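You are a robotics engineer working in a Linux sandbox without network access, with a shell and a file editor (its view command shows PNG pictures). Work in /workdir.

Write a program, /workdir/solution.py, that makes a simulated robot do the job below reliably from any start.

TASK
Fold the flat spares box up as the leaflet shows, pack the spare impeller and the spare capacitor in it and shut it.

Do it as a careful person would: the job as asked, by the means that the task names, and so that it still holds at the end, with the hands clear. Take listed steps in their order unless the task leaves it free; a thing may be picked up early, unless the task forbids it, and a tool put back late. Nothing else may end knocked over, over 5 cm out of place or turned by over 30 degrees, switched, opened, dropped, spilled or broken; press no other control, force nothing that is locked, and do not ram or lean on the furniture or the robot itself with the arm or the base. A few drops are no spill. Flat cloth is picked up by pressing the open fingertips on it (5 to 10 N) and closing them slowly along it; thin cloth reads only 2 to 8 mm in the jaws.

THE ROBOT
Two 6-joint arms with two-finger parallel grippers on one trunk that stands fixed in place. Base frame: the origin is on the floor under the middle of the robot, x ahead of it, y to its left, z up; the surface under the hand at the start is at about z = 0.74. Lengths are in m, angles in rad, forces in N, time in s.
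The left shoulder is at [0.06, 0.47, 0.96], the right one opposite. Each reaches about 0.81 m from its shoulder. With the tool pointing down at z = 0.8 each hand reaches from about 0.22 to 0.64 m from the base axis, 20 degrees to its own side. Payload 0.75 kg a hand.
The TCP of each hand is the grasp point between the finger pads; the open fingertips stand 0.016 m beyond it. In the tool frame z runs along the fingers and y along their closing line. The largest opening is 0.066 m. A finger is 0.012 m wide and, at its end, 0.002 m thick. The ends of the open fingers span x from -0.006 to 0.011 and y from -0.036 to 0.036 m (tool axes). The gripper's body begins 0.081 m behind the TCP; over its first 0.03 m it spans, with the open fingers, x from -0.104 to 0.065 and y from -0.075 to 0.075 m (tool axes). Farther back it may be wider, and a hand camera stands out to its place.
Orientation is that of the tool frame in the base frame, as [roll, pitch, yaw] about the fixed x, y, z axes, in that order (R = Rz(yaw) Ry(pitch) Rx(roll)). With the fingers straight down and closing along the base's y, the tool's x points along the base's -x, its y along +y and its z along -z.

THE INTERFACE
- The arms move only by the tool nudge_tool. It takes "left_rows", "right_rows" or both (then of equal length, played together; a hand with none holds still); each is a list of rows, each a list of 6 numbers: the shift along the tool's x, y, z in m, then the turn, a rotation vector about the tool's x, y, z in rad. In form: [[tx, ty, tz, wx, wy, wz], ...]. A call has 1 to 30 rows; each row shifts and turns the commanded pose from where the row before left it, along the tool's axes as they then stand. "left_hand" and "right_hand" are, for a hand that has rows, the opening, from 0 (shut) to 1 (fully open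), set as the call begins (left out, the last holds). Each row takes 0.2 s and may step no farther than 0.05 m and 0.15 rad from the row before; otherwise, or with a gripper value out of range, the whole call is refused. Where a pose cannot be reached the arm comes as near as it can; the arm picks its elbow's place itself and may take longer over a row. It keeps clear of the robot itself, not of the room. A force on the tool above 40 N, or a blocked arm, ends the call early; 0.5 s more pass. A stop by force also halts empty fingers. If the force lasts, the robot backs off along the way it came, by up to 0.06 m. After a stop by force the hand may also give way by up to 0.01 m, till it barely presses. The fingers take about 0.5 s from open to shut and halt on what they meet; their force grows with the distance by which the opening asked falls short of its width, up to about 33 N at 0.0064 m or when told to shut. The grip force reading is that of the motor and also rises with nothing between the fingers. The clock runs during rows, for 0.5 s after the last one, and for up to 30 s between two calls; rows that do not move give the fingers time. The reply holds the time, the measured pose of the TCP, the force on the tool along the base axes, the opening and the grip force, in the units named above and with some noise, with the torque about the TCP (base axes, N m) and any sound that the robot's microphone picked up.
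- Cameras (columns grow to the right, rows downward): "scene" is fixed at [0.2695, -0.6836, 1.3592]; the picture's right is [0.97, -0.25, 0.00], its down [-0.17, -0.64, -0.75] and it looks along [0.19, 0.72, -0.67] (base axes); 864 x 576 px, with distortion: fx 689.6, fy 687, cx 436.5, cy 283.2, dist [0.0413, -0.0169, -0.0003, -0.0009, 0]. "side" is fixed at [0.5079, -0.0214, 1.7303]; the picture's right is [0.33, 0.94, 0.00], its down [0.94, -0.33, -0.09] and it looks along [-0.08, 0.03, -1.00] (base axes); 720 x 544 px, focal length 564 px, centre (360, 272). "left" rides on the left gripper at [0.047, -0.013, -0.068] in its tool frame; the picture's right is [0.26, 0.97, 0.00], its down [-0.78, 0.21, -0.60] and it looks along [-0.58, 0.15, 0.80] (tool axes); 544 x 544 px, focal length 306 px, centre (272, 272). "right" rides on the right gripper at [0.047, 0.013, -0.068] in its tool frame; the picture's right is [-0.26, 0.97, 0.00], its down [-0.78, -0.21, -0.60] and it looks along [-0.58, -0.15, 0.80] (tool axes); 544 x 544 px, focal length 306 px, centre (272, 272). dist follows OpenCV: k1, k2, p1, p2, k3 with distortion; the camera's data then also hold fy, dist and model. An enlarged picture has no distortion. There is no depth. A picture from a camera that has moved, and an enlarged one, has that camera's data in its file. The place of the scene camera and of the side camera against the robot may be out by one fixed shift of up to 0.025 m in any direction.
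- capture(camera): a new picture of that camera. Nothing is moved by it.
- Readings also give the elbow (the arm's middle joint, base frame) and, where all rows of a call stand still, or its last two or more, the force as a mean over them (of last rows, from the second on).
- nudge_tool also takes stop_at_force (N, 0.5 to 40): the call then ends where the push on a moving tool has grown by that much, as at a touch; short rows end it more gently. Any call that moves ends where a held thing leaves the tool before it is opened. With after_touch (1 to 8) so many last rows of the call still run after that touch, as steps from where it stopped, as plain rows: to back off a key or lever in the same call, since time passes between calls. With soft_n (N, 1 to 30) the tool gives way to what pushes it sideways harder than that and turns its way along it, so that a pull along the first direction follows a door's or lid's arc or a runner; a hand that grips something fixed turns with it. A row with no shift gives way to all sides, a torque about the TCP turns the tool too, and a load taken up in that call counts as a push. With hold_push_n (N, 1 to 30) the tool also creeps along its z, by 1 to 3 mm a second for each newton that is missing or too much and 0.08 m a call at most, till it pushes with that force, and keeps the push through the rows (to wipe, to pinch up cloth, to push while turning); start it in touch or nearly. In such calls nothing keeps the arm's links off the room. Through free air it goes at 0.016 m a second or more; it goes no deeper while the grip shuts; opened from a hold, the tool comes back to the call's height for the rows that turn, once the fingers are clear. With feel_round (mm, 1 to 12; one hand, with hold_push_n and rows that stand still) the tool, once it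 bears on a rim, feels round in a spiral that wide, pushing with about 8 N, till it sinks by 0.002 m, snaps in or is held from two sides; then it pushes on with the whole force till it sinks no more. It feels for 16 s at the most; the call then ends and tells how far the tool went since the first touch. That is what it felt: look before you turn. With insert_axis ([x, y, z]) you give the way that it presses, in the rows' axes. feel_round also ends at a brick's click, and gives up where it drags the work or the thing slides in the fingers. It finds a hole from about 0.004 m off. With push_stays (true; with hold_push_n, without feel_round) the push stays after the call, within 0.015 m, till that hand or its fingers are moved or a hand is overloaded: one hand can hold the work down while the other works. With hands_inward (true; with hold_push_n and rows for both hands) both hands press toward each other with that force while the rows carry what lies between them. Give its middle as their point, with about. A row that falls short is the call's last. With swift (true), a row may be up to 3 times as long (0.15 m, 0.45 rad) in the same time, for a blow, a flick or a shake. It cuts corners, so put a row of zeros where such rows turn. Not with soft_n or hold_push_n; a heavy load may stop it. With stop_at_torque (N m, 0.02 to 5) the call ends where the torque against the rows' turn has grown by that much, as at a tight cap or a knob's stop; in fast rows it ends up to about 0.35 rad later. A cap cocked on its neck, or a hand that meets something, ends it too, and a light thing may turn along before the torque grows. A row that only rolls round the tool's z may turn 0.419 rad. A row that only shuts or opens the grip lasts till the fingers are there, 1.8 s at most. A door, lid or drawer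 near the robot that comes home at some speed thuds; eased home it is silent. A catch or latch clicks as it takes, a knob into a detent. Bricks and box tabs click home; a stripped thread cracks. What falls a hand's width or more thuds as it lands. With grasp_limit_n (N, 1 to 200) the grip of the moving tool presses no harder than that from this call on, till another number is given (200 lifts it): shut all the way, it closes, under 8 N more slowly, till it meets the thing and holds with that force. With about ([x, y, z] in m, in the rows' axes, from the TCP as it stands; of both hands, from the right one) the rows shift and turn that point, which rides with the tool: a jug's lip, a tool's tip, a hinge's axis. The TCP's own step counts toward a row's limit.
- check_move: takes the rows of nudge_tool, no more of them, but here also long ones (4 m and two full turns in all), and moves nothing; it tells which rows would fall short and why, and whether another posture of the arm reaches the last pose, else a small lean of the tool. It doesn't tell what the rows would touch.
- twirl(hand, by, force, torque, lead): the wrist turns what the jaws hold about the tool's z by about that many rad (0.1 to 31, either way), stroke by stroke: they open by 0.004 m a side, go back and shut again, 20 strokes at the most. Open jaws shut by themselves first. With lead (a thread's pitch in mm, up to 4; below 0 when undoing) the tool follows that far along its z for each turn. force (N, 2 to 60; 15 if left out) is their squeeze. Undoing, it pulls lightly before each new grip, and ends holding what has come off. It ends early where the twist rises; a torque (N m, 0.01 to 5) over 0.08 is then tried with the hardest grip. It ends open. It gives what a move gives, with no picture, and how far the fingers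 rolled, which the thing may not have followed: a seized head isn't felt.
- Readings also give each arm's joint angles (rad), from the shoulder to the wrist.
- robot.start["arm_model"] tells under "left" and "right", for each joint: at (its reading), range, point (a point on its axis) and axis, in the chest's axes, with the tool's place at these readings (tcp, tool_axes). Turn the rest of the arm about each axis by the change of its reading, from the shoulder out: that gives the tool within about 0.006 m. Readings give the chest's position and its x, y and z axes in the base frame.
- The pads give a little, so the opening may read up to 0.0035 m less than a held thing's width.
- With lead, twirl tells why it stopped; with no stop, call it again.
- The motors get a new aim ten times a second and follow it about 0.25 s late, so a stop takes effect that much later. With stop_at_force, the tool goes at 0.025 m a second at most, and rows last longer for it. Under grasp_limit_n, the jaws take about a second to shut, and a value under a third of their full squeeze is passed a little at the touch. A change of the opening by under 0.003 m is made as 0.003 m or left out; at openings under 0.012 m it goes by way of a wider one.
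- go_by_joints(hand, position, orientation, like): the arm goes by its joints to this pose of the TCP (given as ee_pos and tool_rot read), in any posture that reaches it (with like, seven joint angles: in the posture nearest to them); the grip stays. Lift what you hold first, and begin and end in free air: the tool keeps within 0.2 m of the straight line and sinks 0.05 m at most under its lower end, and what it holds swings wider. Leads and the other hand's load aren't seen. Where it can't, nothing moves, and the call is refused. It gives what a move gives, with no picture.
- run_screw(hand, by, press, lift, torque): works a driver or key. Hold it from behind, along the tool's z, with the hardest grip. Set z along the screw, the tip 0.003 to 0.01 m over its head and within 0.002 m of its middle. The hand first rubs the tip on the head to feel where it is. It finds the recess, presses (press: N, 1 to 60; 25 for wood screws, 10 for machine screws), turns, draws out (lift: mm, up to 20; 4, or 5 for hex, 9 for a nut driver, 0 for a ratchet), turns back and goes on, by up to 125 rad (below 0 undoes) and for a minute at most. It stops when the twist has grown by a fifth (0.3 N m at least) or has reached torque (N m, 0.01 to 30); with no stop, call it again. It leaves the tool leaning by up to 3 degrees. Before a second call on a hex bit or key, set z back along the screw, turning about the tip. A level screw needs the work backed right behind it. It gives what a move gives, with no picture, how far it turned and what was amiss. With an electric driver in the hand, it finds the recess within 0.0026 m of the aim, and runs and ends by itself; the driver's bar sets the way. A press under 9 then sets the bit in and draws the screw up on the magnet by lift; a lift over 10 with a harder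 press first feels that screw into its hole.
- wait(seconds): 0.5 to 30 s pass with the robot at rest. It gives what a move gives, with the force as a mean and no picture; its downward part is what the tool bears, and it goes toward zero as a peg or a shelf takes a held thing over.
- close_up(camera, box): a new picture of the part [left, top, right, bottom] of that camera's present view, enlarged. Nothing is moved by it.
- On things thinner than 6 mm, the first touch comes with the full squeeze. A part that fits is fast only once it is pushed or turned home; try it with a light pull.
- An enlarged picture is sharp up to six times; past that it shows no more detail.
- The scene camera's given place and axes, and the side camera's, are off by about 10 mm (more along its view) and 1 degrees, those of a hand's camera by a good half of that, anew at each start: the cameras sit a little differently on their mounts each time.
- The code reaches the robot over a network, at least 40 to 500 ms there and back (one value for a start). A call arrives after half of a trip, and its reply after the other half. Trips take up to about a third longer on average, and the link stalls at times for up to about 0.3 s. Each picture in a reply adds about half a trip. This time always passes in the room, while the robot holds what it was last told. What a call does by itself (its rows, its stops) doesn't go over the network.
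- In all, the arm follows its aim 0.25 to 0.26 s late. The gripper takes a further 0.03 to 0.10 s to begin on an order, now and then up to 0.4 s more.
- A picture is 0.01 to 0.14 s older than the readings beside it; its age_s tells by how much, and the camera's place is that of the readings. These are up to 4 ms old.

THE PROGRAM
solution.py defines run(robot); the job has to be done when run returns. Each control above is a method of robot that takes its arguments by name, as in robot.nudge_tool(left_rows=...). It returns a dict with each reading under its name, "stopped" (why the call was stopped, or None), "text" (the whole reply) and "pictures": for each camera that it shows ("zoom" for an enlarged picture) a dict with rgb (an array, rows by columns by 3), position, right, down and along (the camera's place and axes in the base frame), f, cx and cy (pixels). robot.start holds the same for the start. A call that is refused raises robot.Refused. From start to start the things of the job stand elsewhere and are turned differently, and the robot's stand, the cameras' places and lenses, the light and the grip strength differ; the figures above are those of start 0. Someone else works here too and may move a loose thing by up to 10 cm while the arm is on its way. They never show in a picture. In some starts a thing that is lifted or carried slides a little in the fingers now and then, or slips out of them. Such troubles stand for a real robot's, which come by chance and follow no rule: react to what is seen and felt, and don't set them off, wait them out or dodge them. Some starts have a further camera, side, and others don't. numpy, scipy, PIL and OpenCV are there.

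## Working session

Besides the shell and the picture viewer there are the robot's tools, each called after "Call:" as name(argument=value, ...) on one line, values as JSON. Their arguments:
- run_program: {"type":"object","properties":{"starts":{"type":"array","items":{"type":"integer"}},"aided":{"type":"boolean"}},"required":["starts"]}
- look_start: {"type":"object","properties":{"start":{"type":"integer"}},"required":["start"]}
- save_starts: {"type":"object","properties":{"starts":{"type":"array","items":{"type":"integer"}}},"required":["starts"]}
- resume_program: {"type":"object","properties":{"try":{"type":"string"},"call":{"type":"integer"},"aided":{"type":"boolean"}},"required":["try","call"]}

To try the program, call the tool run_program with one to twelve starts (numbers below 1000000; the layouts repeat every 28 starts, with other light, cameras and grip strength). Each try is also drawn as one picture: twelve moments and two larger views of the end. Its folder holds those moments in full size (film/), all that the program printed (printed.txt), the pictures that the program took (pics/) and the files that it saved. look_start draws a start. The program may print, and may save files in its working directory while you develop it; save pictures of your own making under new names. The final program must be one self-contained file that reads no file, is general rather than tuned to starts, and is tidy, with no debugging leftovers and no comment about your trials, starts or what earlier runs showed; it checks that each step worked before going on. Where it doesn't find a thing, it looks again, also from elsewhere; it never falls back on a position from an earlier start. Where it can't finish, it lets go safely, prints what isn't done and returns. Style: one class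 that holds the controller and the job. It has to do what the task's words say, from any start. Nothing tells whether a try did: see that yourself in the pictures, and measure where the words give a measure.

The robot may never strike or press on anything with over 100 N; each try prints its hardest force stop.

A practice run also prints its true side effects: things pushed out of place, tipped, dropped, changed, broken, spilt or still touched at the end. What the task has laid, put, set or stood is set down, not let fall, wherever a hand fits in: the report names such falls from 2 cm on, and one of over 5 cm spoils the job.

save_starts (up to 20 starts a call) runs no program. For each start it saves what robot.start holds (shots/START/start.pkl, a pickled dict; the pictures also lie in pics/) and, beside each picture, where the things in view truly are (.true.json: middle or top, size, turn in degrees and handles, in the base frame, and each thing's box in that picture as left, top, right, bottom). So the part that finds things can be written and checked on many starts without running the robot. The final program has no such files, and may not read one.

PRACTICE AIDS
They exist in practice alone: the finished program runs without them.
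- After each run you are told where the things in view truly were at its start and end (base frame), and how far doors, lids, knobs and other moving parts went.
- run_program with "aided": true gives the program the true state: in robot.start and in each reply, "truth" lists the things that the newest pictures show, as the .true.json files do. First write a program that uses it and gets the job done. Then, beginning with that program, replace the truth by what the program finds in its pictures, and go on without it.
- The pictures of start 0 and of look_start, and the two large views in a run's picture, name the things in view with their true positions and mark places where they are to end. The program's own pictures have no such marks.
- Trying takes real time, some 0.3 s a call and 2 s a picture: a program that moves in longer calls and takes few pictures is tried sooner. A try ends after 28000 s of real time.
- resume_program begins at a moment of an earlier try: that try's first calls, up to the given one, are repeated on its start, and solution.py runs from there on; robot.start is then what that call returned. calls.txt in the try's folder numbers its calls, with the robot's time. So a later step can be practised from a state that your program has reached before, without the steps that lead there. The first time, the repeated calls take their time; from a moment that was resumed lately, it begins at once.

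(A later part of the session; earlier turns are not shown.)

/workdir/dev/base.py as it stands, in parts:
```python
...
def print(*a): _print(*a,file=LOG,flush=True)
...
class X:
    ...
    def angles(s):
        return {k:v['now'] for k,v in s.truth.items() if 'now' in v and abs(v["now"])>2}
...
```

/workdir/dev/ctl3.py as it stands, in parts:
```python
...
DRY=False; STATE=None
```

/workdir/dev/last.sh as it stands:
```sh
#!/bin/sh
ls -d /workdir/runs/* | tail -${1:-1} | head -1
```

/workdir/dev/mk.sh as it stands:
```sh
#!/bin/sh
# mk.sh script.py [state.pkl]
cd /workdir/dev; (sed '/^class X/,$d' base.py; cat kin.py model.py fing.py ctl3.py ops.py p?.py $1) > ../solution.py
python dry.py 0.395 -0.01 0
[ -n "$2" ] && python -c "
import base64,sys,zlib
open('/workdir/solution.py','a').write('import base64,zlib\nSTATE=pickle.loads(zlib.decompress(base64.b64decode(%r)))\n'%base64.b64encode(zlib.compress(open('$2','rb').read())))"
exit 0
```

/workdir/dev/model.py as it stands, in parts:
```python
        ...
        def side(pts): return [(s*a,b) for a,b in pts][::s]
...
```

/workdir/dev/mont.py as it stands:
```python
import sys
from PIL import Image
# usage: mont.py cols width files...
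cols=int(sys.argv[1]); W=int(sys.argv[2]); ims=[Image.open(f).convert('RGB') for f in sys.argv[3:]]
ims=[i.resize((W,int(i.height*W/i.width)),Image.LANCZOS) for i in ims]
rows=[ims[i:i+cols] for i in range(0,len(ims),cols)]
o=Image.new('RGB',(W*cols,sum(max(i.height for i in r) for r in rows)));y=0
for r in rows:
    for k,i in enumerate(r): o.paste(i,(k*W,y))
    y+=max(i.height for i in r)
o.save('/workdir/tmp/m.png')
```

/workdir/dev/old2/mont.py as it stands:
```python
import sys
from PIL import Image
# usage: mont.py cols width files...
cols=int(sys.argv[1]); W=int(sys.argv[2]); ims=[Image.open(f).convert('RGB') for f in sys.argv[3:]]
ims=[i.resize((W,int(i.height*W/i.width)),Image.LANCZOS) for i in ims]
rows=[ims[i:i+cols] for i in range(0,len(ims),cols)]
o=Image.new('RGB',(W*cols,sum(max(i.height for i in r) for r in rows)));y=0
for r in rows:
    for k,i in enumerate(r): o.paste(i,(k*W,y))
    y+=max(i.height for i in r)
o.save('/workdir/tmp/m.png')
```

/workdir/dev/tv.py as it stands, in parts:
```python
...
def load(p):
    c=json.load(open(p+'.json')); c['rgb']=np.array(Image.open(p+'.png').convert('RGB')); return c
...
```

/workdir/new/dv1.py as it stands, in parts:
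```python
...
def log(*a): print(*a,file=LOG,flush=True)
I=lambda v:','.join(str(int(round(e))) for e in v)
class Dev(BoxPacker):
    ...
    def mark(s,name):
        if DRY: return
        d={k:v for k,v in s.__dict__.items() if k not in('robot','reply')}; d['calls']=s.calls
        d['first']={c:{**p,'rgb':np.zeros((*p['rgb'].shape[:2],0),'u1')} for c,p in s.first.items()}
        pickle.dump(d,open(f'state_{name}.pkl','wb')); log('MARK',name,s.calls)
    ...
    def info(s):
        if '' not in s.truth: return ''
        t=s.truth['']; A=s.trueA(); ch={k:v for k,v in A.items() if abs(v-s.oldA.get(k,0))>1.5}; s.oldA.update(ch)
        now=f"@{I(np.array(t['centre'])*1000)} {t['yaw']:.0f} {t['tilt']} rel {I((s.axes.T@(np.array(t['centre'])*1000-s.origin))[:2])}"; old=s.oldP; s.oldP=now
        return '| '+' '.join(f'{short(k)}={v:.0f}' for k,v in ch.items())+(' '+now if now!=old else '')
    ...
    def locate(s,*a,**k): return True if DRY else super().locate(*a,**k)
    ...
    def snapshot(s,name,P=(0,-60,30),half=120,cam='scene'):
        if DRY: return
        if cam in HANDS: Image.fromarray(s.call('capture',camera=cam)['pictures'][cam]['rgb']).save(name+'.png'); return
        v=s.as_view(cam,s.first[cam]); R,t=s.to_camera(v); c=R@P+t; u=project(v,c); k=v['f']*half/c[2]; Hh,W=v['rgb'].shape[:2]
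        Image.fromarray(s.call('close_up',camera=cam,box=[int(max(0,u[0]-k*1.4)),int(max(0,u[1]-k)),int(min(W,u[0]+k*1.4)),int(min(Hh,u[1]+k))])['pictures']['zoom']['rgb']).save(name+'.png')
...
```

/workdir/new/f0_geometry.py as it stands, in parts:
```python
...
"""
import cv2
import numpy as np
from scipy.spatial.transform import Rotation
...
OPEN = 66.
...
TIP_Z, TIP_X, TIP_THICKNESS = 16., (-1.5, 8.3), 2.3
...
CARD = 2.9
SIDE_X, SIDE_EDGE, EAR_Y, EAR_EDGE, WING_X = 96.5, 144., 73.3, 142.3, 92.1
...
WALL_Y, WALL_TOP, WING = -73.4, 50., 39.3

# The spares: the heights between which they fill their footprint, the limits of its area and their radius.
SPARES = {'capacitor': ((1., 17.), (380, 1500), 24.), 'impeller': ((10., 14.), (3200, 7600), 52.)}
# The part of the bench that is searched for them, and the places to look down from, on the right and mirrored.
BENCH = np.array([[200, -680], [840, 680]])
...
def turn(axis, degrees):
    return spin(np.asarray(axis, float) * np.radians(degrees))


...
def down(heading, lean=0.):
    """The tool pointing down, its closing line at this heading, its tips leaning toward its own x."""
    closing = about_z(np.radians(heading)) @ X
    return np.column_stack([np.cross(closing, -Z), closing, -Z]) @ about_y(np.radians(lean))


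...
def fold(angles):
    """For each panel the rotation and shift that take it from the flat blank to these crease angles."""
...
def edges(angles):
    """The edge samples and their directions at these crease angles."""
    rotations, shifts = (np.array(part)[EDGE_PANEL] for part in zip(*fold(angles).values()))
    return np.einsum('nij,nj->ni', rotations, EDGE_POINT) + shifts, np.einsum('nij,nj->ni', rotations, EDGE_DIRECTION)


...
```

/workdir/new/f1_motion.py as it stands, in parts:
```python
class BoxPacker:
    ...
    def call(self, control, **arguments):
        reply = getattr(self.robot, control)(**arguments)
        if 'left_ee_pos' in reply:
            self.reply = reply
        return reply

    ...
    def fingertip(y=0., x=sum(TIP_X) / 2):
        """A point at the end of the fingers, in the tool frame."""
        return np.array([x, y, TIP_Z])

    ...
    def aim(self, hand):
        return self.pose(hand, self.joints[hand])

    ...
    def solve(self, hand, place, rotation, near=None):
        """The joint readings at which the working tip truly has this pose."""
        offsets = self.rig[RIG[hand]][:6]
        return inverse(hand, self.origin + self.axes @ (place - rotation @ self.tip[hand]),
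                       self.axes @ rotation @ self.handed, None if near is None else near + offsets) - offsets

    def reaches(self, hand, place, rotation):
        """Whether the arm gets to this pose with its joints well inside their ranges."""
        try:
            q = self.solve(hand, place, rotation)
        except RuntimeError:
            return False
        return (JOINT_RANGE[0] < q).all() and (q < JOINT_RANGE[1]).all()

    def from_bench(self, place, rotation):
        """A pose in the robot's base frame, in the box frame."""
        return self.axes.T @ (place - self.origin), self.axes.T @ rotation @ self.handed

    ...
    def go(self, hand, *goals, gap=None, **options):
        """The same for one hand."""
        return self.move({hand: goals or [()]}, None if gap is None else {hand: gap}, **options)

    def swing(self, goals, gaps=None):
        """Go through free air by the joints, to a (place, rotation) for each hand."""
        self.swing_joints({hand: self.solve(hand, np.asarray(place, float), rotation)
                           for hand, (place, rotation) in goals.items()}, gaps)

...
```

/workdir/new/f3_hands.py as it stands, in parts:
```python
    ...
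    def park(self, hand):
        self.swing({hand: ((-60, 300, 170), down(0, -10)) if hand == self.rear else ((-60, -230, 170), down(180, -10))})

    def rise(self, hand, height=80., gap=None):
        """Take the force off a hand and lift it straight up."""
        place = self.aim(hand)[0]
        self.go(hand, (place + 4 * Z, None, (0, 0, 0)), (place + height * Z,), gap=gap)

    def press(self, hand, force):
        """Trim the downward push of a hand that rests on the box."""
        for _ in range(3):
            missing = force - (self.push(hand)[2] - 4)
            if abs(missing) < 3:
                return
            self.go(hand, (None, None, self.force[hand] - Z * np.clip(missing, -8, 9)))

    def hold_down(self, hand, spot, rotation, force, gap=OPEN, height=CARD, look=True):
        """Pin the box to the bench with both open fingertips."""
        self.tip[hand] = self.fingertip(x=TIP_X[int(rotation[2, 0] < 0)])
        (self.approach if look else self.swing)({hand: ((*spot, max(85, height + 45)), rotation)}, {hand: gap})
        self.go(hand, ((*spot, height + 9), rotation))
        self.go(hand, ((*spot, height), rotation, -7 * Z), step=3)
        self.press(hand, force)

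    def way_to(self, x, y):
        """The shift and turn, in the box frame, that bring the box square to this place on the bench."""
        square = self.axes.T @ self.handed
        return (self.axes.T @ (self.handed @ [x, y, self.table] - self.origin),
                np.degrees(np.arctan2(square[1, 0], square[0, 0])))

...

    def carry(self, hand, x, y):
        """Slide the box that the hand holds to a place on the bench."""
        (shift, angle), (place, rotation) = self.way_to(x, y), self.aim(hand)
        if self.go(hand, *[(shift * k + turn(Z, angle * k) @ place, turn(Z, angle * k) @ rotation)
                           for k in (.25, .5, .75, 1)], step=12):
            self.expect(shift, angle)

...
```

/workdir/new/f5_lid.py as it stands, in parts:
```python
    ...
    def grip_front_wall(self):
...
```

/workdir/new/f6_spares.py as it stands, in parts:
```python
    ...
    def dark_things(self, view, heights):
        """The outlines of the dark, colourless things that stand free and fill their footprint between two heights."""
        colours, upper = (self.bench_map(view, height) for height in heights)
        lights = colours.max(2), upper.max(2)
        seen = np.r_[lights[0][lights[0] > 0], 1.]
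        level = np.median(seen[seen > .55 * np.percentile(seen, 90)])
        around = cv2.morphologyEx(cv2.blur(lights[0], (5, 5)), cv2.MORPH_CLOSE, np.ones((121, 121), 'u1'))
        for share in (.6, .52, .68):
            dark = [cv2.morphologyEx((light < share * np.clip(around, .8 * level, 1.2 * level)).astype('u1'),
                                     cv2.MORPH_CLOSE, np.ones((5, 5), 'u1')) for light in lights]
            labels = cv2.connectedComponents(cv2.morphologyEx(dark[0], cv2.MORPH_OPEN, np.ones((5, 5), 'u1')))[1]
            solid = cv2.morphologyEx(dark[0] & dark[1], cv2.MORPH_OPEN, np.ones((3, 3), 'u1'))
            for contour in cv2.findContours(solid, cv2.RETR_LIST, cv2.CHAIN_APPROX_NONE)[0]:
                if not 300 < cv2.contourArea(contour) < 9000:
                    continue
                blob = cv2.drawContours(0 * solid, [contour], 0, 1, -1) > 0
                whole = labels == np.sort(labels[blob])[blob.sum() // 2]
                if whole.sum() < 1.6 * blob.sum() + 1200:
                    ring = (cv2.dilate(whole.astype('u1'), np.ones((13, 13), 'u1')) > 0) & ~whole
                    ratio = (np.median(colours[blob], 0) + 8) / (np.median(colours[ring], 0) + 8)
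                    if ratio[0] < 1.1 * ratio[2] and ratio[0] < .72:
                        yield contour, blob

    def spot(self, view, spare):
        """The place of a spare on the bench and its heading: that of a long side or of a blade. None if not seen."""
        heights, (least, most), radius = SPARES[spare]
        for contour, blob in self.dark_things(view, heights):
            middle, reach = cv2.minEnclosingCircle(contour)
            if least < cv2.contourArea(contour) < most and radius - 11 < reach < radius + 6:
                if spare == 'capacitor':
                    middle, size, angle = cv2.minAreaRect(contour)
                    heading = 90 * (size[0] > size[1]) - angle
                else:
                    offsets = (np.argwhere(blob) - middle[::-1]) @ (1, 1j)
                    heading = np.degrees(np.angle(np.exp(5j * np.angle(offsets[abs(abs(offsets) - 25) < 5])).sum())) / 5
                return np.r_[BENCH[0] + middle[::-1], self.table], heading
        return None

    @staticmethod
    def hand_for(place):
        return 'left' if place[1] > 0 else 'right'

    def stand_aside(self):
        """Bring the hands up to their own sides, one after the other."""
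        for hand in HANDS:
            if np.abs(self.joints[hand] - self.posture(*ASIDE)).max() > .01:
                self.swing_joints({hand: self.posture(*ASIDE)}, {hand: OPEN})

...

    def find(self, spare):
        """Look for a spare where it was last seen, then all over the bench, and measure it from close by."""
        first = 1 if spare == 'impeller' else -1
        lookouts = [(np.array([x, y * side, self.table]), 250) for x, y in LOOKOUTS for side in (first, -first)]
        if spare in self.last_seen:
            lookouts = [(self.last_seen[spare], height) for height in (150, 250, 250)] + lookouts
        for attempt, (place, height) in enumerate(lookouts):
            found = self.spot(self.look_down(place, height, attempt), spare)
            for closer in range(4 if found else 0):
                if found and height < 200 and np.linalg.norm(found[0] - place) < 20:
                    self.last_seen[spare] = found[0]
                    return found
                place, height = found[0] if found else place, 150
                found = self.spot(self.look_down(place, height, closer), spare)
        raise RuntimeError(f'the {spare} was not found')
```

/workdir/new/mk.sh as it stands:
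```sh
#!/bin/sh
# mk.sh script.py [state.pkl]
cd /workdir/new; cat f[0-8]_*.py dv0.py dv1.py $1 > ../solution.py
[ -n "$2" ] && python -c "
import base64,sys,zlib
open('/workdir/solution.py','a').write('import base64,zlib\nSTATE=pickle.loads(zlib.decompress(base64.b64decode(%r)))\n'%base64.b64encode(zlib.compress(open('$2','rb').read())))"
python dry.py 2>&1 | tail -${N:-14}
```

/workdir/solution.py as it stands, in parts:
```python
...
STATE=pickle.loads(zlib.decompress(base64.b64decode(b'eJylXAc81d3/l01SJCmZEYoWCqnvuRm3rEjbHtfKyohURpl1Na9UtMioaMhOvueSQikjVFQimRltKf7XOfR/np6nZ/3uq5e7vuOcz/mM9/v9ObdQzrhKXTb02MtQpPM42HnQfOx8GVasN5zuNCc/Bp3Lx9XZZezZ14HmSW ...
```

View /workdir/tmp/m.png

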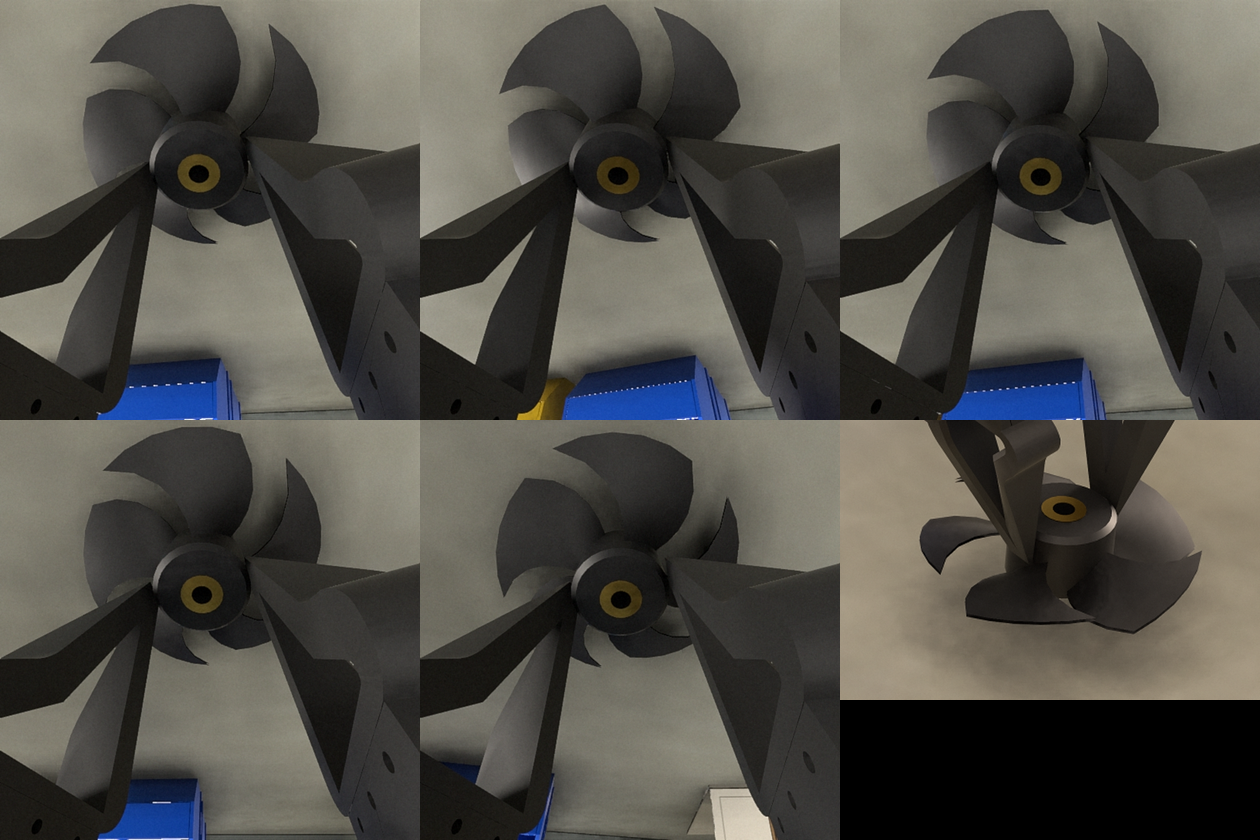

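```bash
cd /workdir; python - <<'E'
import json,glob,numpy as np
for n in range(20):
    T={}
    for f in glob.glob(f'shots/{n}/pics/*.true.json'):
        for t in json.load(open(f))['things']: T[t['name']]=t
    o=[]
    for k,t in sorted(T.items()):
        if k.startswith('flat spares box '): continue
        c=t.get('centre') or t.get('top'); o.append(f"{k.replace('spares ','').replace('spare ','').replace('bench ','')[:10]} {c[0]*1000:.0f},{c[1]*1000:.0f}"+(f" y{t['yaw']:.0f}" if 'box' in k else ''))
    print(n,' | '.join(o))
print({k:v for k,v in T.items() if 'capac' in k or 'impel' in k})
E
```

```text
0 flat box 456,-31 y10 | capacitor 493,332 | impeller 522,-322
1 flat box 464,-22 y-12 | capacitor 381,312 | impeller 411,-302
2 box leafle 745,-125 y-101 | flat box 444,-95 y13 | capacitor 424,295 | impeller 573,-442
3 flat box 381,-3 y12 | capacitor 546,248 | impeller 453,-299
4 flat box 402,2 y33 | capacitor 520,293 | impeller 652,-211
5 flat box 387,-17 y-14 | capacitor 410,456 | impeller 534,-287
6 flat box 483,-5 y-170 | capacitor 519,259 | impeller 420,-425
7 flat box 376,-51 y12 | capacitor 451,333 | impeller 489,-360
8 flat box 382,-96 y-17 | capacitor 372,267 | impeller 520,-403
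9 flat box 430,58 y-11 | capacitor 647,339 | impeller 461,-271
10 flat box 435,-127 y16 | capacitor 385,246 | impeller 487,-409
11 flat box 429,8 y33 | capacitor 515,335 | impeller 508,-303
12 flat box 423,78 y3 | capacitor 664,337 | impeller 400,-296
13 flat box 474,-150 y3 | capacitor 535,262 | impeller 522,-433
14 flat box 406,-73 y-20 | capacitor 512,358 | impeller 558,-319
15 flat box 385,-110 y168 | capacitor 587,236 | impeller 486,-492
16 flat box 416,10 y3 | capacitor 625,237 | impeller 376,-290
17 flat box 374,154 y151 | capacitor 564,296 | impeller 396,-276
18 flat box 453,-5 y5 | capacitor 416,372 | impeller 452,-366
19 flat box 459,47 y161 | capacitor 326,219 | impeller 528,-331
{'spare impeller': {'name': 'spare impeller', 'centre': [0.528, -0.331, 0.752], 'size': [0.098, 0.1, 0.025], 'yaw': -12.0, 'tilt': 0, 'foot_top_z': [0.74, 0.765]}, 'spare capacitor': {'name': 'spare capacitor', 'centre': [0.326, 0.219, 0.752], 'size': [0.038, 0.024, 0.024], 'yaw': 106.0, 'tilt': 0, 'foot_top_z': [0.74, 0.764], 'box': [370, 43, 437, 83]}}
```

```bash
cd /workdir; python dev/mont.py 3 520 shots/15/pics/000_scene.png shots/12/pics/000_scene.png shots/4/pics/000_scene.png shots/17/pics/000_scene.png shots/19/pics/000_scene.png shots/13/pics/000_scene.png
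```

```text
(no output)
```

View /workdir/tmp/m.png

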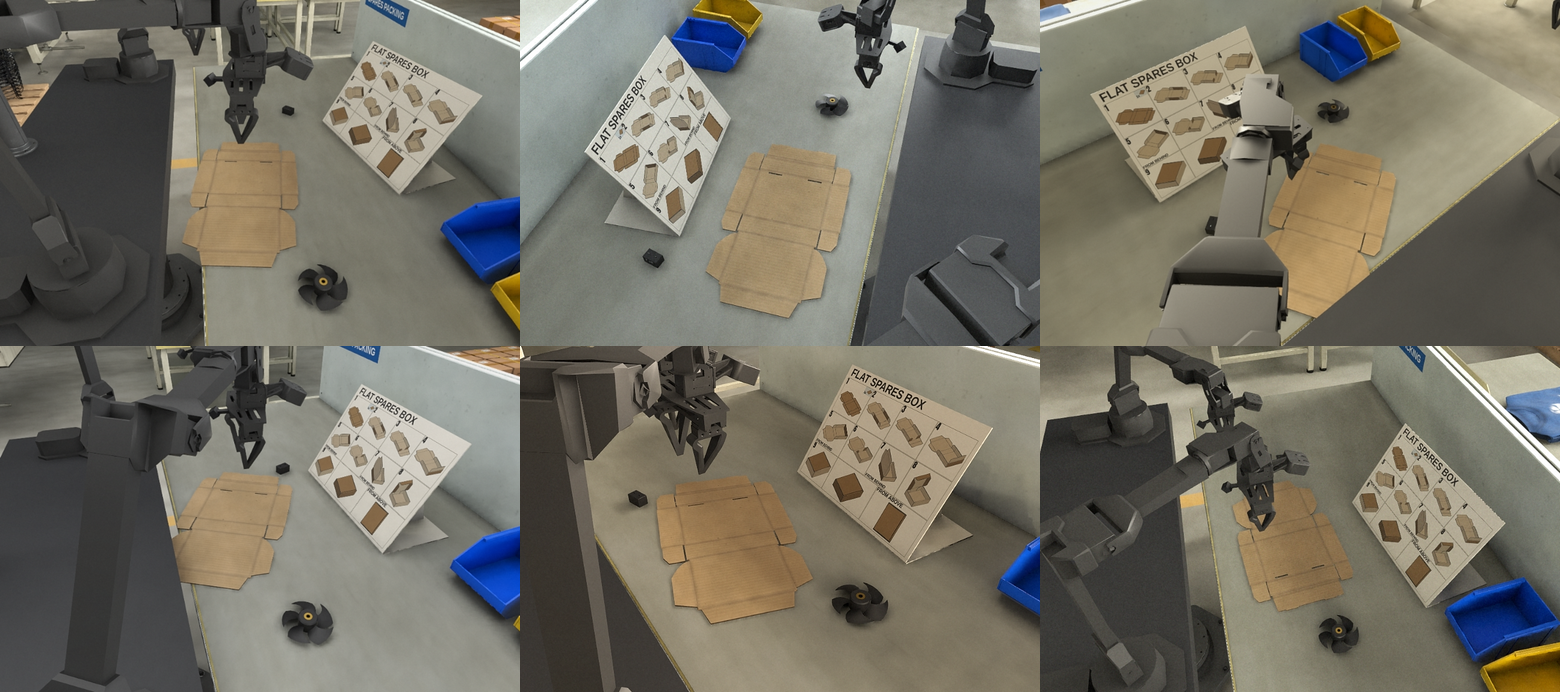

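```bash
cd /workdir/new; python - <<'E'
import re
s=open('f0_geometry.py').read()
a=s.index("# The spares:"); b=s.index("# The part of the bench")
s=s[:a]+'''# A spare: the heights between which it fills its footprint, the limits of that area, its radius, the height
# of the fingertips that grip it, the least and the most that the jaws then read, and its place along the box's x.
Spare = namedtuple('Spare', 'heights areas radius depth widths slot')
SPARES = {'impeller': Spare((10., 14.), (3200, 7600), 52., 15., (30, 41), 25.),
          'capacitor': Spare((1., 17.), (380, 1500), 24., 6., (16, 44), 57.)}
'''+s[b:]
s=s.replace('import cv2\n','from collections import namedtuple\n\nimport cv2\n')
open('f0_geometry.py','w').write(s)

s=open('f3_hands.py').read()
s=s.replace('''    def way_to(self, x, y):
        """The shift and turn, in the box frame, that bring the box square to this place on the bench."""
        square = self.axes.T @ self.handed
''','''    def way_to(self, x, y, yaw=0.):
        """The shift and turn, in the box frame, that bring the box to this place and yaw on the bench."""
        square = self.axes.T @ self.handed @ turn(Z, yaw)
''')
s=s.replace('''    def carry(self, hand, x, y):
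        """Slide the box that the hand holds to a place on the bench."""
        (shift, angle), (place, rotation) = self.way_to(x, y), self.aim(hand)
        if self.go(hand, *[(shift * k + turn(Z, angle * k) @ place, turn(Z, angle * k) @ rotation)
                           for k in (.25, .5, .75, 1)], step=12):
''','''    def carry(self, hand, *goal):
        """Slide the box that the hand holds to a place on the bench."""
        (shift, angle), (place, rotation) = self.way_to(*goal), self.aim(hand)
        if self.go(hand, *[(shift * k + turn(Z, angle * k) @ place, turn(Z, angle * k) @ rotation)
                           for k in np.linspace(0, 1, 5 + int(abs(angle) / 8))[1:]], step=12):
''')
open('f3_hands.py','w').write(s)

s=open('f6_spares.py').read()
a=s.index("    def spot("); b=s.index("    @staticmethod\n    def hand_for")
s=s[:a]+'''    def spot(self, view, name):
        """The place of a spare on the bench and the heading of its short side, or None if it is not seen."""
        spare = SPARES[name]
        for contour in self.dark_things(view, spare.heights):
            middle, reach = cv2.minEnclosingCircle(contour)
            if spare.areas[0] < cv2.contourArea(contour) < spare.areas[1] and -11 < reach - spare.radius < 6:
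                centre, size, angle = cv2.minAreaRect(contour)
                middle = centre if name == 'capacitor' else middle
                return np.r_[BENCH[0] + middle[::-1], self.table], 90 * (size[0] < size[1]) - angle
        return None

'''+s[b:]
s=s.replace("yield contour, blob","yield contour")
s=s.replace("def find(self, spare)","def find(self, name)").replace("if spare == 'impeller'","if name == 'impeller'").replace("if spare in self","if name in self").replace("last_seen[spare]","last_seen[name]").replace("attempt), spare)","attempt), name)").replace("closer), spare)","closer), name)").replace("the {spare} was","the {name} was")
s+='''
    def choose_grip(self, name, hand, place, heading):
        """The rotation of the tool, and the jaws' opening, for a spare: upright if it can be, and off the leaflet."""
        grips = [(heading + k * 90, 44 + 16 * (k % 2), 3 * (k % 2)) for k in range(4)]
        if name == 'impeller':
            grips = [(angle, 50, 0) for angle in range(0, 360, 30)]
        choices = []
        for (angle, gap, cost), lean in product(grips, (0, -15, -28, -40, 15, 28, 40)):
            tip, rotation = self.from_bench(place + SPARES[name].depth * Z, down(angle, lean))
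            if self.reaches(hand, tip, rotation) and self.reaches(hand, tip + 50 * Z, rotation):
                bracket = (place + down(angle, lean) @ (-104, 0, -97))[0]
                cost += abs(lean) / 10 + max(bracket - 630, 0) / 10 + abs(self.solve(hand, tip, rotation)[5]) / 3
                choices.append((cost, rotation, gap))
        if not choices:
            raise RuntimeError(f'the {name} lies out of reach')
        return min(choices, key=lambda choice: choice[0])[1:]

    def holds(self, hand, name):
        """Whether the jaws are on the spare; it is noted as being where the hand is."""
        self.last_seen[name] = (self.origin + self.axes @ self.place(hand)) * (X + Y) + self.table * Z
        return SPARES[name].widths[0] < self.gap(hand) < SPARES[name].widths[1]

    def let_go(self, hand):
        place = self.aim(hand)[0]
        self.go(hand, (place, None, (0, 0, 0)), gap=min(max(self.gap(hand) + 14, 40), OPEN), stay=2)
        self.go(hand, (place + 20 * Z,), (place * (X + Y) + Z * max(place[2] + 25, 90),))

    def pick(self, name, place, heading):
        """Grip a spare and lift it just off the bench. Returns the hand that has it, or None."""
        hand, depth = self.hand_for(place), SPARES[name].depth
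        rotation, gap = self.choose_grip(name, hand, place, heading)
        spot = self.from_bench(place, rotation)[0]
        self.swing({hand: (spot + 75 * Z, rotation)}, {hand: gap})
        self.go(hand, (spot + 36 * Z,))
        self.go(hand, (spot + depth * Z,), step=3, stop_at_force=14)
        if self.place(hand)[2] < depth + 5:
            self.go(hand, gap=0, stay=3)
            if self.holds(hand, name) and self.go(hand, (spot + (depth + 14) * Z,), step=5) and self.holds(hand, name):
                return hand
        self.let_go(hand)
        return None

    def convey(self, hand, goal, turns):
        """Carry what the hand holds level to a place, with the least of these turns that the arm can make."""
        place, rotation = self.aim(hand)
        for angle in sorted(turns, key=abs):
            way = [(place + (goal - place) * (k, k, 0), turn(Z, angle * k) @ rotation) for k in np.linspace(0, 1, 13)[1:]]
            if all(self.reaches(hand, *pose) for pose in way[3:]):
                return self.go(hand, *way)
        return False

    def set_down(self, hand, name, floor):
        """Lower a spare onto a floor at this height and let go. Returns whether it was held to the last."""
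        place = self.aim(hand)[0] * (X + Y) + (floor + SPARES[name].depth) * Z
        self.go(hand, (place + 10 * Z,), step=10)
        self.go(hand, (place, None, -2 * Z), step=2, stop_at_force=14)
        held = self.holds(hand, name)
        self.let_go(hand)
        return held

    def clear_of_box(self, place, margin):
        offsets = edges(self.angles)[0] - self.from_bench(place, np.eye(3))[0]
        return np.hypot(offsets[:, 0], offsets[:, 1]).min() > margin

    def put_aside(self, hand, name):
        """Set the spare in the hand down at that hand's end of the bench."""
        places = [np.array([510., y if hand == 'left' else -y, self.table]) for y in (430, 460, 490, 520, 550)]
        place = next((place for place in places if self.clear_of_box(place, SPARES[name].radius + 50)), places[-1])
        arrived = self.convey(hand, self.from_bench(place, np.eye(3))[0], range(-150, 151, 30))
        return self.set_down(hand, name, 0.) and arrived

    def make_room(self):
        """Move the spares that lie where the blank will be worked on."""
        for name, spare in SPARES.items():
            for _ in range(6):
                place, heading = self.find(name)
                x, y, _ = self.handed @ place
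                if not (-300 < y + spare.radius and y - spare.radius < 350 and x - spare.radius < 590):
                    if self.clear_of_box(place, spare.radius + 25):
                        break
                hand = self.pick(name, place, heading)
                if hand and self.put_aside(hand, name):
                    break
            else:
                raise RuntimeError(f'the {name} could not be moved out of the way')
        self.stand_aside()

    def lies_in_box(self, name, place):
        x, y, _ = np.abs(self.from_bench(place, np.eye(3))[0]) + SPARES[name].radius
        return x < 90 and y < 62

    def pack(self, name, end):
        """Set a spare down in the open tray, toward this end of it."""
        spare = SPARES[name]
        for _ in range(8):
            place, heading = self.find(name)
            if self.lies_in_box(name, place):
                return
            hand = self.pick(name, place, heading)
            if not hand:
                continue
            tip, rotation = self.aim(hand)
            if abs(rotation[2, 0]) > .1:
                self.put_aside(hand, name)
                continue
            self.locate(retreat=False)
            square = 90 - np.degrees(np.arctan2(rotation[1, 1], rotation[0, 1]))
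            beside = np.sign(tip[0]) * (SIDE_X + spare.radius + 18) * X
            over = (WALL_TOP + 11 + spare.depth) * Z
            if (self.convey(hand, beside, [square + k * 180 for k in (-2, -1, 0, 1)])
                    and self.go(hand, (beside + over,), (end * spare.slot * X + over,), step=20)):
                self.set_down(hand, name, CARD)
            elif self.holds(hand, name):
                self.set_down(hand, name, 0.)
            else:
                self.let_go(hand)
        raise RuntimeError(f'the {name} could not be packed')

    def pack_spares(self):
        """With the lid turned away from the robot, each hand reaches the tray from its own side."""
        self.shift_tray(370, 0, -90)
        end = 1 if self.hand_for(self.last_seen['impeller']) == self.front else -1
        self.pack('impeller', end)
        self.pack('capacitor', -end)
        self.stand_aside()
'''
open('f6_spares.py','w').write(s)
s=open('f0_geometry.py').read().replace('from collections import namedtuple\n','from collections import namedtuple\nfrom itertools import product\n'); open('f0_geometry.py','w').write(s)

s=open('f5_lid.py').read()
s+='''
    def shift_tray(self, *goal):
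        """Slide the tray by its front wall to a place and yaw on the bench."""
        for _ in range(4):
            shift, angle = self.way_to(*goal)
            if np.linalg.norm(shift) < 12 and abs(angle) < 5:
                return
            self.grip_front_wall()
            self.carry(self.front, *goal)
            self.go(self.front, (), (self.aim(self.front)[0] + 70 * Z,), gap=30)
            self.locate()
        raise RuntimeError('the tray could not be slid into place')

    @staticmethod
    def behind_lid(back, lid, along, force=2.):
        """The rear hand's pose against the outside of the lid, at these crease angles."""
        rotation, shift = fold({'back': back, 'lid': lid})['lid']
        clear = 16.5 * np.tan(np.radians(np.clip(62 - back - lid, 0, 58))) + 4.9 * abs(np.sin(np.radians(back + lid - 142)))
        place = rotation @ (0, along, -clear) + shift
        return np.r_[place[:2], max(place[2], 6)], down(180, 38), force * rotation[:, 2]

    def push_back_wall_up(self):
        """Hold the tray down and bring the back wall, with the lid on it, upright."""
        hand, first = self.rear, max(self.angles['back'] - 20, 8)
        start = self.behind_lid(first, 0, 254, 0)
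        outside = start[0] + 65 * Y + 3 * Z
        self.tip[hand] = self.fingertip()
        self.swing({hand: (outside + (0, 20, 80), start[1])}, {hand: OPEN})
        self.hold_down(self.front, (0, WALL_Y), down(180, -45), 16, height=WALL_TOP)
        self.go(hand, (outside,), start)
        self.go(hand, *[self.behind_lid(back, 0, 250) for back in np.linspace(first, 90, 10)[1:]], step=15)

    def raise_back_wall(self):
        self.push_back_wall_up()
        self.call('wait', seconds=2)
        self.go(self.rear, *[self.behind_lid(back, 0, 250, 0) for back in (80, 70, 60, 50, 42)], step=15)
        self.go(self.rear, (self.aim(self.rear)[0] + (0, 50, 0),))
        self.rise(self.front, 40)
        self.park(self.rear)
        self.angles['back'] = 52.
        self.locate({'back': 8., 'lid': 4.})

    def shut_lid(self):
        """Bend the lid over the tray, steer its flap in behind the front wall and press it home."""
        front, rear, fork = self.front, self.rear, turn(X, 40) @ down(90)
        self.push_back_wall_up()
        self.go(rear, *[self.behind_lid(90, *at) for at in ((10, 235), (20, 215), (30, 198), (42, 185), (55, 185))], step=10)
        self.go(front, (self.aim(front)[0] + 4 * Z, None, (0, 0, 0)), ((0, -102, 70),))
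        self.go(rear, self.behind_lid(90, 65, 185, 3), step=5)
        self.tip = {front: self.fingertip(-13.), rear: self.fingertip(x=TIP_X[1])}
        self.go(front, ((0, -112, 80),), ((0, -125, 125), fork), ((0, -80, 118),), gap=26)
        self.go(front, ((0, -76, 98),), ((0, -71, 89), None, 2 * Y), step=5)
        self.go(rear, (self.aim(rear)[0] + (0, 6, 8), None, (0, 0, 0)), ((0, 90, 66),), ((0, 90, 42),),
                ((0, 77, 42), None, -2 * Y), step=10)
        self.go(front, ((0, -58, 80), None, 5 * Y), ((0, -55, 70), None, 6 * Y), ((0, -59, 55), None, 6 * Y - 2 * Z), step=3, stay=3)
        self.tip[front] = self.fingertip(14.)
        self.go(front, (None, turn(X, 20) @ down(90), (0, 0, 0)), (None, down(90)), step=5)
        self.go(front, ((0, -47, WALL_TOP), None, -8 * Z), step=3, stay=3)
        self.press(front, 14)
        self.call('wait', seconds=5)
        self.go(front, (None, None, (0, 0, 0)), (self.aim(front)[0] + 15 * Z,), step=3)
        self.go(rear, ((0, 100, 45), None, (0, 0, 0)), ((0, 170, 60),), ((0, 260, 130),))
        self.go(front, ((0, -110, 100),), ((0, -160, 170),))
'''
open('f5_lid.py','w').write(s)
E
cat > x6.py <<'E'
def run(robot):
    s=Dev(robot,STATE)
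    def tr(): log([(n,I(np.array(t['centre'])*1000),t['yaw'],t['tilt']) for n,t in s.truth.items() if n.startswith('spare ')])
    if DRY:
        s.last_seen={'impeller':np.array([534,-287,740.]),'capacitor':np.array([410,456,740.])}
        Dev.spot=lambda s,v,n:(s.last_seen[n],23.); Dev.as_view=lambda *a:None; f0=robot.capture; robot.capture=lambda camera:{'pictures':{camera:0}}
        Dev.gap=lambda s,h:8 if sys._getframe(1).f_code.co_name=='grip_front_wall' else 35
    s.raise_back_wall(); s.mark('backup'); s.snapshot('s0',(0,50,60),160)
    s.last_seen={'impeller':np.array([534,-287,740.]),'capacitor':np.array([410,456,740.])}
    s.pack_spares(); tr(); s.mark('packed'); s.snapshot('s1',(0,50,60),160)
    s.shift_tray(395,-80); s.mark('turned')
    s.shut_lid(); s.snapshot('s2',(0,0,40),120)
    s.angles.update(back=89,lid=92,flap=88); s.locate({'back':4.,'lid':4.}); tr(); s.mark('shut')
    s.call('wait',seconds=30); s.call('capture',camera='scene'); log(s.info())
E
ls ../runs/060_start5/*.pkl; N=40 ./mk.sh x6.py ../runs/060_start5/state_wing+.pkl
```

```text
../runs/060_start5/see337.pkl
../runs/060_start5/see351.pkl
../runs/060_start5/see356.pkl
../runs/060_start5/see368.pkl
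../runs/060_start5/see373.pkl
../runs/060_start5/see385.pkl
../runs/060_start5/see390.pkl
../runs/060_start5/see405.pkl
../runs/060_start5/see410.pkl
../runs/060_start5/see425.pkl
../runs/060_start5/see430.pkl
../runs/060_start5/see452.pkl
../runs/060_start5/state_flap.pkl
../runs/060_start5/state_started.pkl
../runs/060_start5/state_wing+.pkl
../runs/060_start5/state_wing-.pkl
   !! carry:3 r.cam-('wing', -1)=-1 r.cam-lid=2
[('spare impeller', '534,-287,752', -124.0, 0), ('spare capacitor', '410,456,752', 113.0, 0)]
   !! shut_lid:4 l.brk-flap=-1 l.brk-lid=-1 l.motor-flap=7
   !! shut_lid:6 l.brk-lid=3 l.brk-flap=5
   !! shut_lid:10 l.motor-flap=-1 l.motor-lid=-1 l.wrist-flap=-1 l.brk-lid=-1
   !! shut_lid:19 l.rail-lid=-1 l.wrist-flap=-1 l.cam-flap=-1 l.motor-flap=1
[('spare impeller', '534,-287,752', -124.0, 0), ('spare capacitor', '410,456,752', 113.0, 0)]
|  @407,-81,741 2 0 rel 12,-1
time 244
```

Call:
resume_program(try="060_start5", call=425, aided=true)

```text
start 5: the program crashed; ended at 941 s after 140 calls; force stops 1, the hardest at 45 N; side effects: none; picture: runs/070_start5/film.png
truly, at the start (base frame, m): flat spares box middle [0.387, -0.017, 0.741], turned -14.0 degrees; spare impeller middle [0.534, -0.287, 0.752], turned -124.0 degrees; flat spares box inside top [0.387, -0.015, 0.743], turned -14.0 degrees; spare capacitor middle [0.41, 0.456, 0.752], turned 113.0 degrees; flat spares box inner wall middle [0.349, -0.166, 0.741], turned to 0.0 degrees (shut 90.0, open 0.0); flat spares box wall top middle [0.355, -0.14, 0.741], turned to -0.0 degrees (shut 90.0, open 0.0); flat spares box front wall middle [0.362, -0.114, 0.741], turned to -0.0 degrees (shut 90.0, open 0.0); flat spares box right front ear middle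 [0.478, -0.146, 0.741], turned to -0.0 degrees (shut 90.0, open 0.0); flat spares box left front ear middle [0.245, -0.087, 0.741], turned to -0.0 degrees (shut 90.0, open 0.0); flat spares box right side middle [0.503, -0.047, 0.741], turned to 0.0 degrees (shut 90.0, open 0.0); flat spares box left lid wing middle [0.329, 0.202, 0.741], turned to 0.0 degrees (shut 90.0, open 0.0); flat spares box left back ear middle [0.295, 0.109, 0.741], turned to 0.0 degrees (shut 90.0, open 0.0); flat spares box lid middle [0.435, 0.172, 0.741], turned to 0.0 degrees (shut 90.0, open 0.0); flat spares box left side middle [0.27, 0.012, 0.741], turned to 0.0 degrees (shut 90.0, open 0.0); flat spares box back wall middle [0.411, 0.08, 0.741], turned to -0.0 degrees (shut 90.0, open 0.0); flat spares box lid flap middle [0.457, 0.26, 0.741], turned to 0.0 degrees (shut 90.0, open 0.0)
truly, at the end (base frame, m): flat spares box middle [0.365, -0.109, 0.741], turned -67.0 degrees; spare impeller middle [0.371, -0.012, 0.799], turned -24.0 degrees; flat spares box inside top [0.367, -0.108, 0.743], turned -67.0 degrees; spare capacitor middle [0.41, 0.456, 0.752], turned 113.0 degrees; flat spares box right side middle [0.403, -0.198, 0.765], turned to 89.2 degrees (shut 90.0, open 0.0); flat spares box wall top middle [0.298, -0.137, 0.789], turned to 86.2 degrees (shut 90.0, open 0.0); flat spares box front wall middle [0.295, -0.138, 0.765], turned to 89.4 degrees (shut 90.0, open 0.0); flat spares box inner wall middle [0.301, -0.136, 0.766], turned to 92.9 degrees (shut 90.0, open 0.0); flat spares box right back ear middle [0.461, -0.145, 0.765], turned to 88.9 degrees (shut 90.0, open 0.0); flat spares box left side middle [0.328, -0.019, 0.765], turned to 88.9 degrees (shut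 90.0, open 0.0); flat spares box left lid wing middle [0.5, 0.046, 0.802], turned to 97.7 degrees (shut 90.0, open 0.0); flat spares box left back ear middle [0.409, -0.013, 0.765], turned to 80.4 degrees (shut 90.0, open 0.0); flat spares box right lid wing middle [0.569, -0.119, 0.802], turned to 100.2 degrees (shut 90.0, open 0.0); flat spares box back wall middle [0.456, -0.07, 0.75], turned to 22.3 degrees (shut 90.0, open 0.0); flat spares box lid middle [0.538, -0.036, 0.785], turned to -1.6 degrees (shut 90.0, open 0.0)
truly, parts that move: flat spares box inner wall turns from 90 (shut) to 0 (open) degrees: 0 at the start, 0 to 93.3 on the way, 92.9 at the end; flat spares box wall top turns from 90 (shut) to 0 (open) degrees: -0 at the start, -0 to 87.3 on the way, 86.2 at the end; flat spares box front wall turns from 90 (shut) to 0 (open) degrees: -0 at the start, -0 to 90.5 on the way, 89.4 at the end; flat spares box right front ear turns from 90 (shut) to 0 (open) degrees: -0 at the start, -0 to 89.6 on the way, 89.6 at the end; flat spares box left front ear turns from 90 (shut) to 0 (open) degrees: -0 at the start, -0 to 89.6 on the way, 89.6 at the end; flat spares box right side turns from 90 (shut) to 0 (open) degrees: 0 at the start, 0 to 89.2 on the way, 89.2 at the end; flat spares box left lid wing turns from 90 (shut) to 0 (open) degrees: 0 at the start, 0 to 97.8 on the way, 97.7 at the end; flat spares box left back ear turns from 90 (shut) to 0 (open) degrees: 0 at the start, 0 to 89.5 on the way, 80.4 at the end
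Traceback (most recent call last):
  File "solution.py", line 1460, in run
    s.pack_spares(); tr(); s.mark('packed'); s.snapshot('s1',(0,50,60),160)
    ~~~~~~~~~~~~~^^
  File "solution.py", line 1341, in pack_spares
    self.pack('impeller', end)
    ~~~~~~~~~^^^^^^^^^^^^^^^^^
  File "solution.py", line 1314, in pack
    place, heading = self.find(name)
                     ~~~~~~~~~^^^^^^
  File "solution.py", line 1218, in find
    raise RuntimeError(f'the {name} was not found')
RuntimeError: the impeller was not found
```

```bash
cd /workdir; d=$(dev/last.sh); cut -c1-170 $d/log.txt | grep -v "^look\|^stand"; python dev/mont.py 3 500 $d/s0.png $d/film/*0[6-9]* $d/film/*1[01]*; ls $d/film
```

```text
push_back_w:6 l 0,343,89 e0,2,0 F8,-1,-4 g66.0/0 |  @407,-81,741 2 0 rel -2,0
  see approach:4 431 ok 29/30 135/154 253/256 278/281 moved -1,-1 err 1,-1 -0.4  |  @407,-81,741 2 0 rel -1,1
hold_down:4 r 0,-74,56 e0,-1,-3 F2,1,3 g66.0/0 | 
hold_down:5 r -1,-74,50 e-1,-1,0 F-2,-1,14 g66.0/0 | 
press:6 r -1,-74,50 e-1,-1,0 F-3,-1,18 g66.0/0 | 
push_back_w:8 l 2,263,5 e2,7,-1 F-6,12,6 g66.0/0 | flap=61 @407,-82,741 2 0 rel -1,0
push_back_w:9 l -1,82,174 e-1,0,-1 F-7,9,0 g66.0/0 | lid=11 back=81 flap=50 @408,-83,742 2 1 rel 0,-1
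raise_back_:3 l 0,215,108 e0,1,0 F1,-1,4 g66.0/0 | lid=1 back=41 @408,-82,741 2 0 rel 0,0
raise_back_:4 l 0,264,108 e0,0,-1 F7,-5,-5 g66.0/0 | back=36
rise:3 r 0,-75,88 e0,-2,-2 F-2,0,-5 g66.0/0 |  @407,-83,741 2 0 rel -1,-1
  see raise_back_:8 446 ok 156/172 113/155 193/275 289/315 moved 2,-2 err 3,-1 -0.0 back=34(35) lid=2(0) |  @407,-83,741 2 0 rel -3,1
MARK backup 446
  see approach:4 452 ok 152/172 41/50 194/276 269/301 moved 1,0 err 3,-1 -0.1  | 
grip_front_:5 r 0,-74,19 e0,-1,-3 F2,2,3 g44.0/0 | 
grip_front_:6 r 0,-74,18 e0,0,-4 F4,3,8 g8.4/33 | inner=93
carry:3 r -112,87,20 e-1,-1,-2 F-6,-11,1 g8.4/33 |  @366,0,743 -90 0 rel -41,86
shift_tray:8 r -2,-73,93 e-2,0,1 F1,-1,-6 g30.4/0 | top=86 back=34 @366,0,741 -90 0 rel 0,-4
  see shift_tray:9 460 ok 210/224 37/50 185/251 205/253 moved -1,-2 err 3,-2 -0.3  |  @366,0,741 -90 0 rel -2,-3
pick:5 r 285,165,73 e0,-1,-2 F5,-12,0 g49.9/0 | 
pick:6 r 288,165,34 e2,-1,-2 F-2,2,3 g49.9/0 | 
pick:7 r 287,166,14 e1,-1,-1 F-1,3,4 g49.9/1 | 
pick:9 r 287,166,14 e1,-1,-1 F2,-7,6 g36.5/33 | 
pick:10 r 287,166,28 e2,0,-1 F-1,3,-5 g36.5/33 | 
  see pack:14 474 FAIL 0/0 0/0 208/278 257/263 moved 0,0 err 3,-2 -0.3  | 
  see pack:14 478 FAIL 0/0 0/0 250/328 313/315 moved 0,0 err 3,-2 -0.3  | 
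convey:6 r 165,0,28 e-1,0,-1 F-8,8,-5 g36.5/32 | 
pack:19 r 25,-2,74 e0,-2,-2 F13,-8,0 g36.5/33 | 
set_down:3 r 24,-1,26 e-1,-1,-2 F-2,2,3 g36.5/33 | 
set_down:4 r 25,-2,17 e0,-2,-1 F6,-3,9 g36.5/33 | 
let_go:2 r 25,-1,17 e0,-1,-1 F7,-3,7 g50.6/0 | 
let_go:3 r 24,-1,90 e-1,-1,0 F2,0,-5 g50.6/0 | 
pick:5 r 25,-13,74 e0,0,-1 F13,-8,0 g49.5/0 | 
pick:6 r 24,-13,33 e0,0,-3 F-3,1,3 g49.5/0 | 
pick:7 r 24,-12,17 e-1,1,2 F-1,1,9 g49.5/0 | 
pick:9 r 24,-11,18 e0,2,3 F-4,3,11 g36.7/33 |  @366,1,741 -90 0 rel -3,-3
pick:10 r 27,-13,26 e2,1,-3 F1,-1,-6 g36.7/34 | 
  see pack:14 496 ok 0/0 27/41 177/244 237/256 moved -1,1 err 2,-2 -0.3  |  @366,1,741 -90 0 rel -2,-2
convey:6 r 167,-2,27 e0,-2,-2 F-9,7,-4 g36.7/33 |  @363,-113,742 -68 0 rel 112,-6
pack:19 r 25,0,74 e0,0,-2 F11,-7,1 g36.7/33 |  @362,-114,741 -68 0 rel 113,-7
set_down:3 r 11,0,61 e-14,0,33 F-3,0,34 g36.7/33 | rear-=82 back=27 @362,-111,764 -68 13 rel 110,-7
STOP stopped in row 4 (right hand): the force on the tool passed its limit at 45 N (the readings are from after the stop); the commanded pose is now the me
set_down:4 r 10,2,61 e0,0,0 F1,-1,5 g36.7/33 | rear-=80 back=22 @362,-110,764 -68 13 rel 109,-6
let_go:2 r 9,1,61 e0,0,0 F-3,2,0 g50.8/0 | lid=-2 @365,-109,741 -67 0 rel 108,-3
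let_go:3 r 10,1,92 e0,-1,2 F2,-1,-5 g50.8/0 | 
00_600s.png
01_637s.png
02_671s.png
03_678s.png
04_715s.png
05_756s.png
06_756s.png
07_797s.png
08_844s.png
09_890s.png
10_941s.png
11_941s.png
```

```bash
cd /workdir; d=$(dev/last.sh); grep -n "capture" $d/calls.txt | sed -n 10,22p | cut -c1-100; ls $d/pics | grep png | tr '\n' ' ' | cut -c1-900; cat tmp/spot4.py
```

```text
20:20 33.1 s capture
22:22 36.8 s capture
24:24 39.4 s capture
29:29 57.4 s capture
31:31 62.4 s capture
33:33 65.7 s capture
35:35 69.9 s capture
37:37 73.7 s capture
39:39 77.0 s capture
41:41 80.7 s capture
43:43 83.4 s capture
50:50 100.8 s capture
51:51 101.0 s capture
482_zoom.png 485_left.png 486_right.png 487_zoom.png 488_zoom.png 500_left.png 501_right.png 502_zoom.png 503_zoom.png 504_zoom.png 507_left.png 508_right.png 509_zoom.png 510_zoom.png 515_left.png 516_right.png 517_zoom.png 518_zoom.png 523_right.png 530_left.png 531_right.png 532_zoom.png 533_zoom.png 534_left.png 535_right.png 536_scene.png 537_side.png 545_right.png 552_left.png 553_right.png 554_zoom.png 555_zoom.png 566_right.png 570_right.png 574_right.png 578_right.png 581_left.png 583_right.png 588_left.png 591_right.png 595_left.png 599_right.png 603_left.png 606_right.png 609_right.png 613_right.png 617_right.png 620_right.png 623_left.png 625_right.png 630_left.png 
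import glob,json,pickle,time,numpy as np,sys
from PIL import Image
src=''.join(open(f).read() for f in sorted(glob.glob('/workdir/new/f[0-8]_*.py')))
src=src.replace("                if whole.sum() <","                print('   whole',share,whole.sum(),blob.sum())\n                if whole.sum() <").replace("                    if ratio[0] <","                    print('   ratio',ratio)\n                    if ratio[0] <").replace("            if least < cv2","            print('   area',cv2.contourArea(contour),reach)\n            if least < cv2")
exec(src)
class R: pass
r=R(); r.start=pickle.load(open('/workdir/shots/5/start.pkl','rb')); s=BoxPacker(r)
for f in sys.argv[2:]:
    p=json.load(open(f[:-4]+'.json')); p['rgb']=np.array(Image.open(f).convert('RGB')); print(f,s.spot(s.as_view('scene',p),sys.argv[1]))
```

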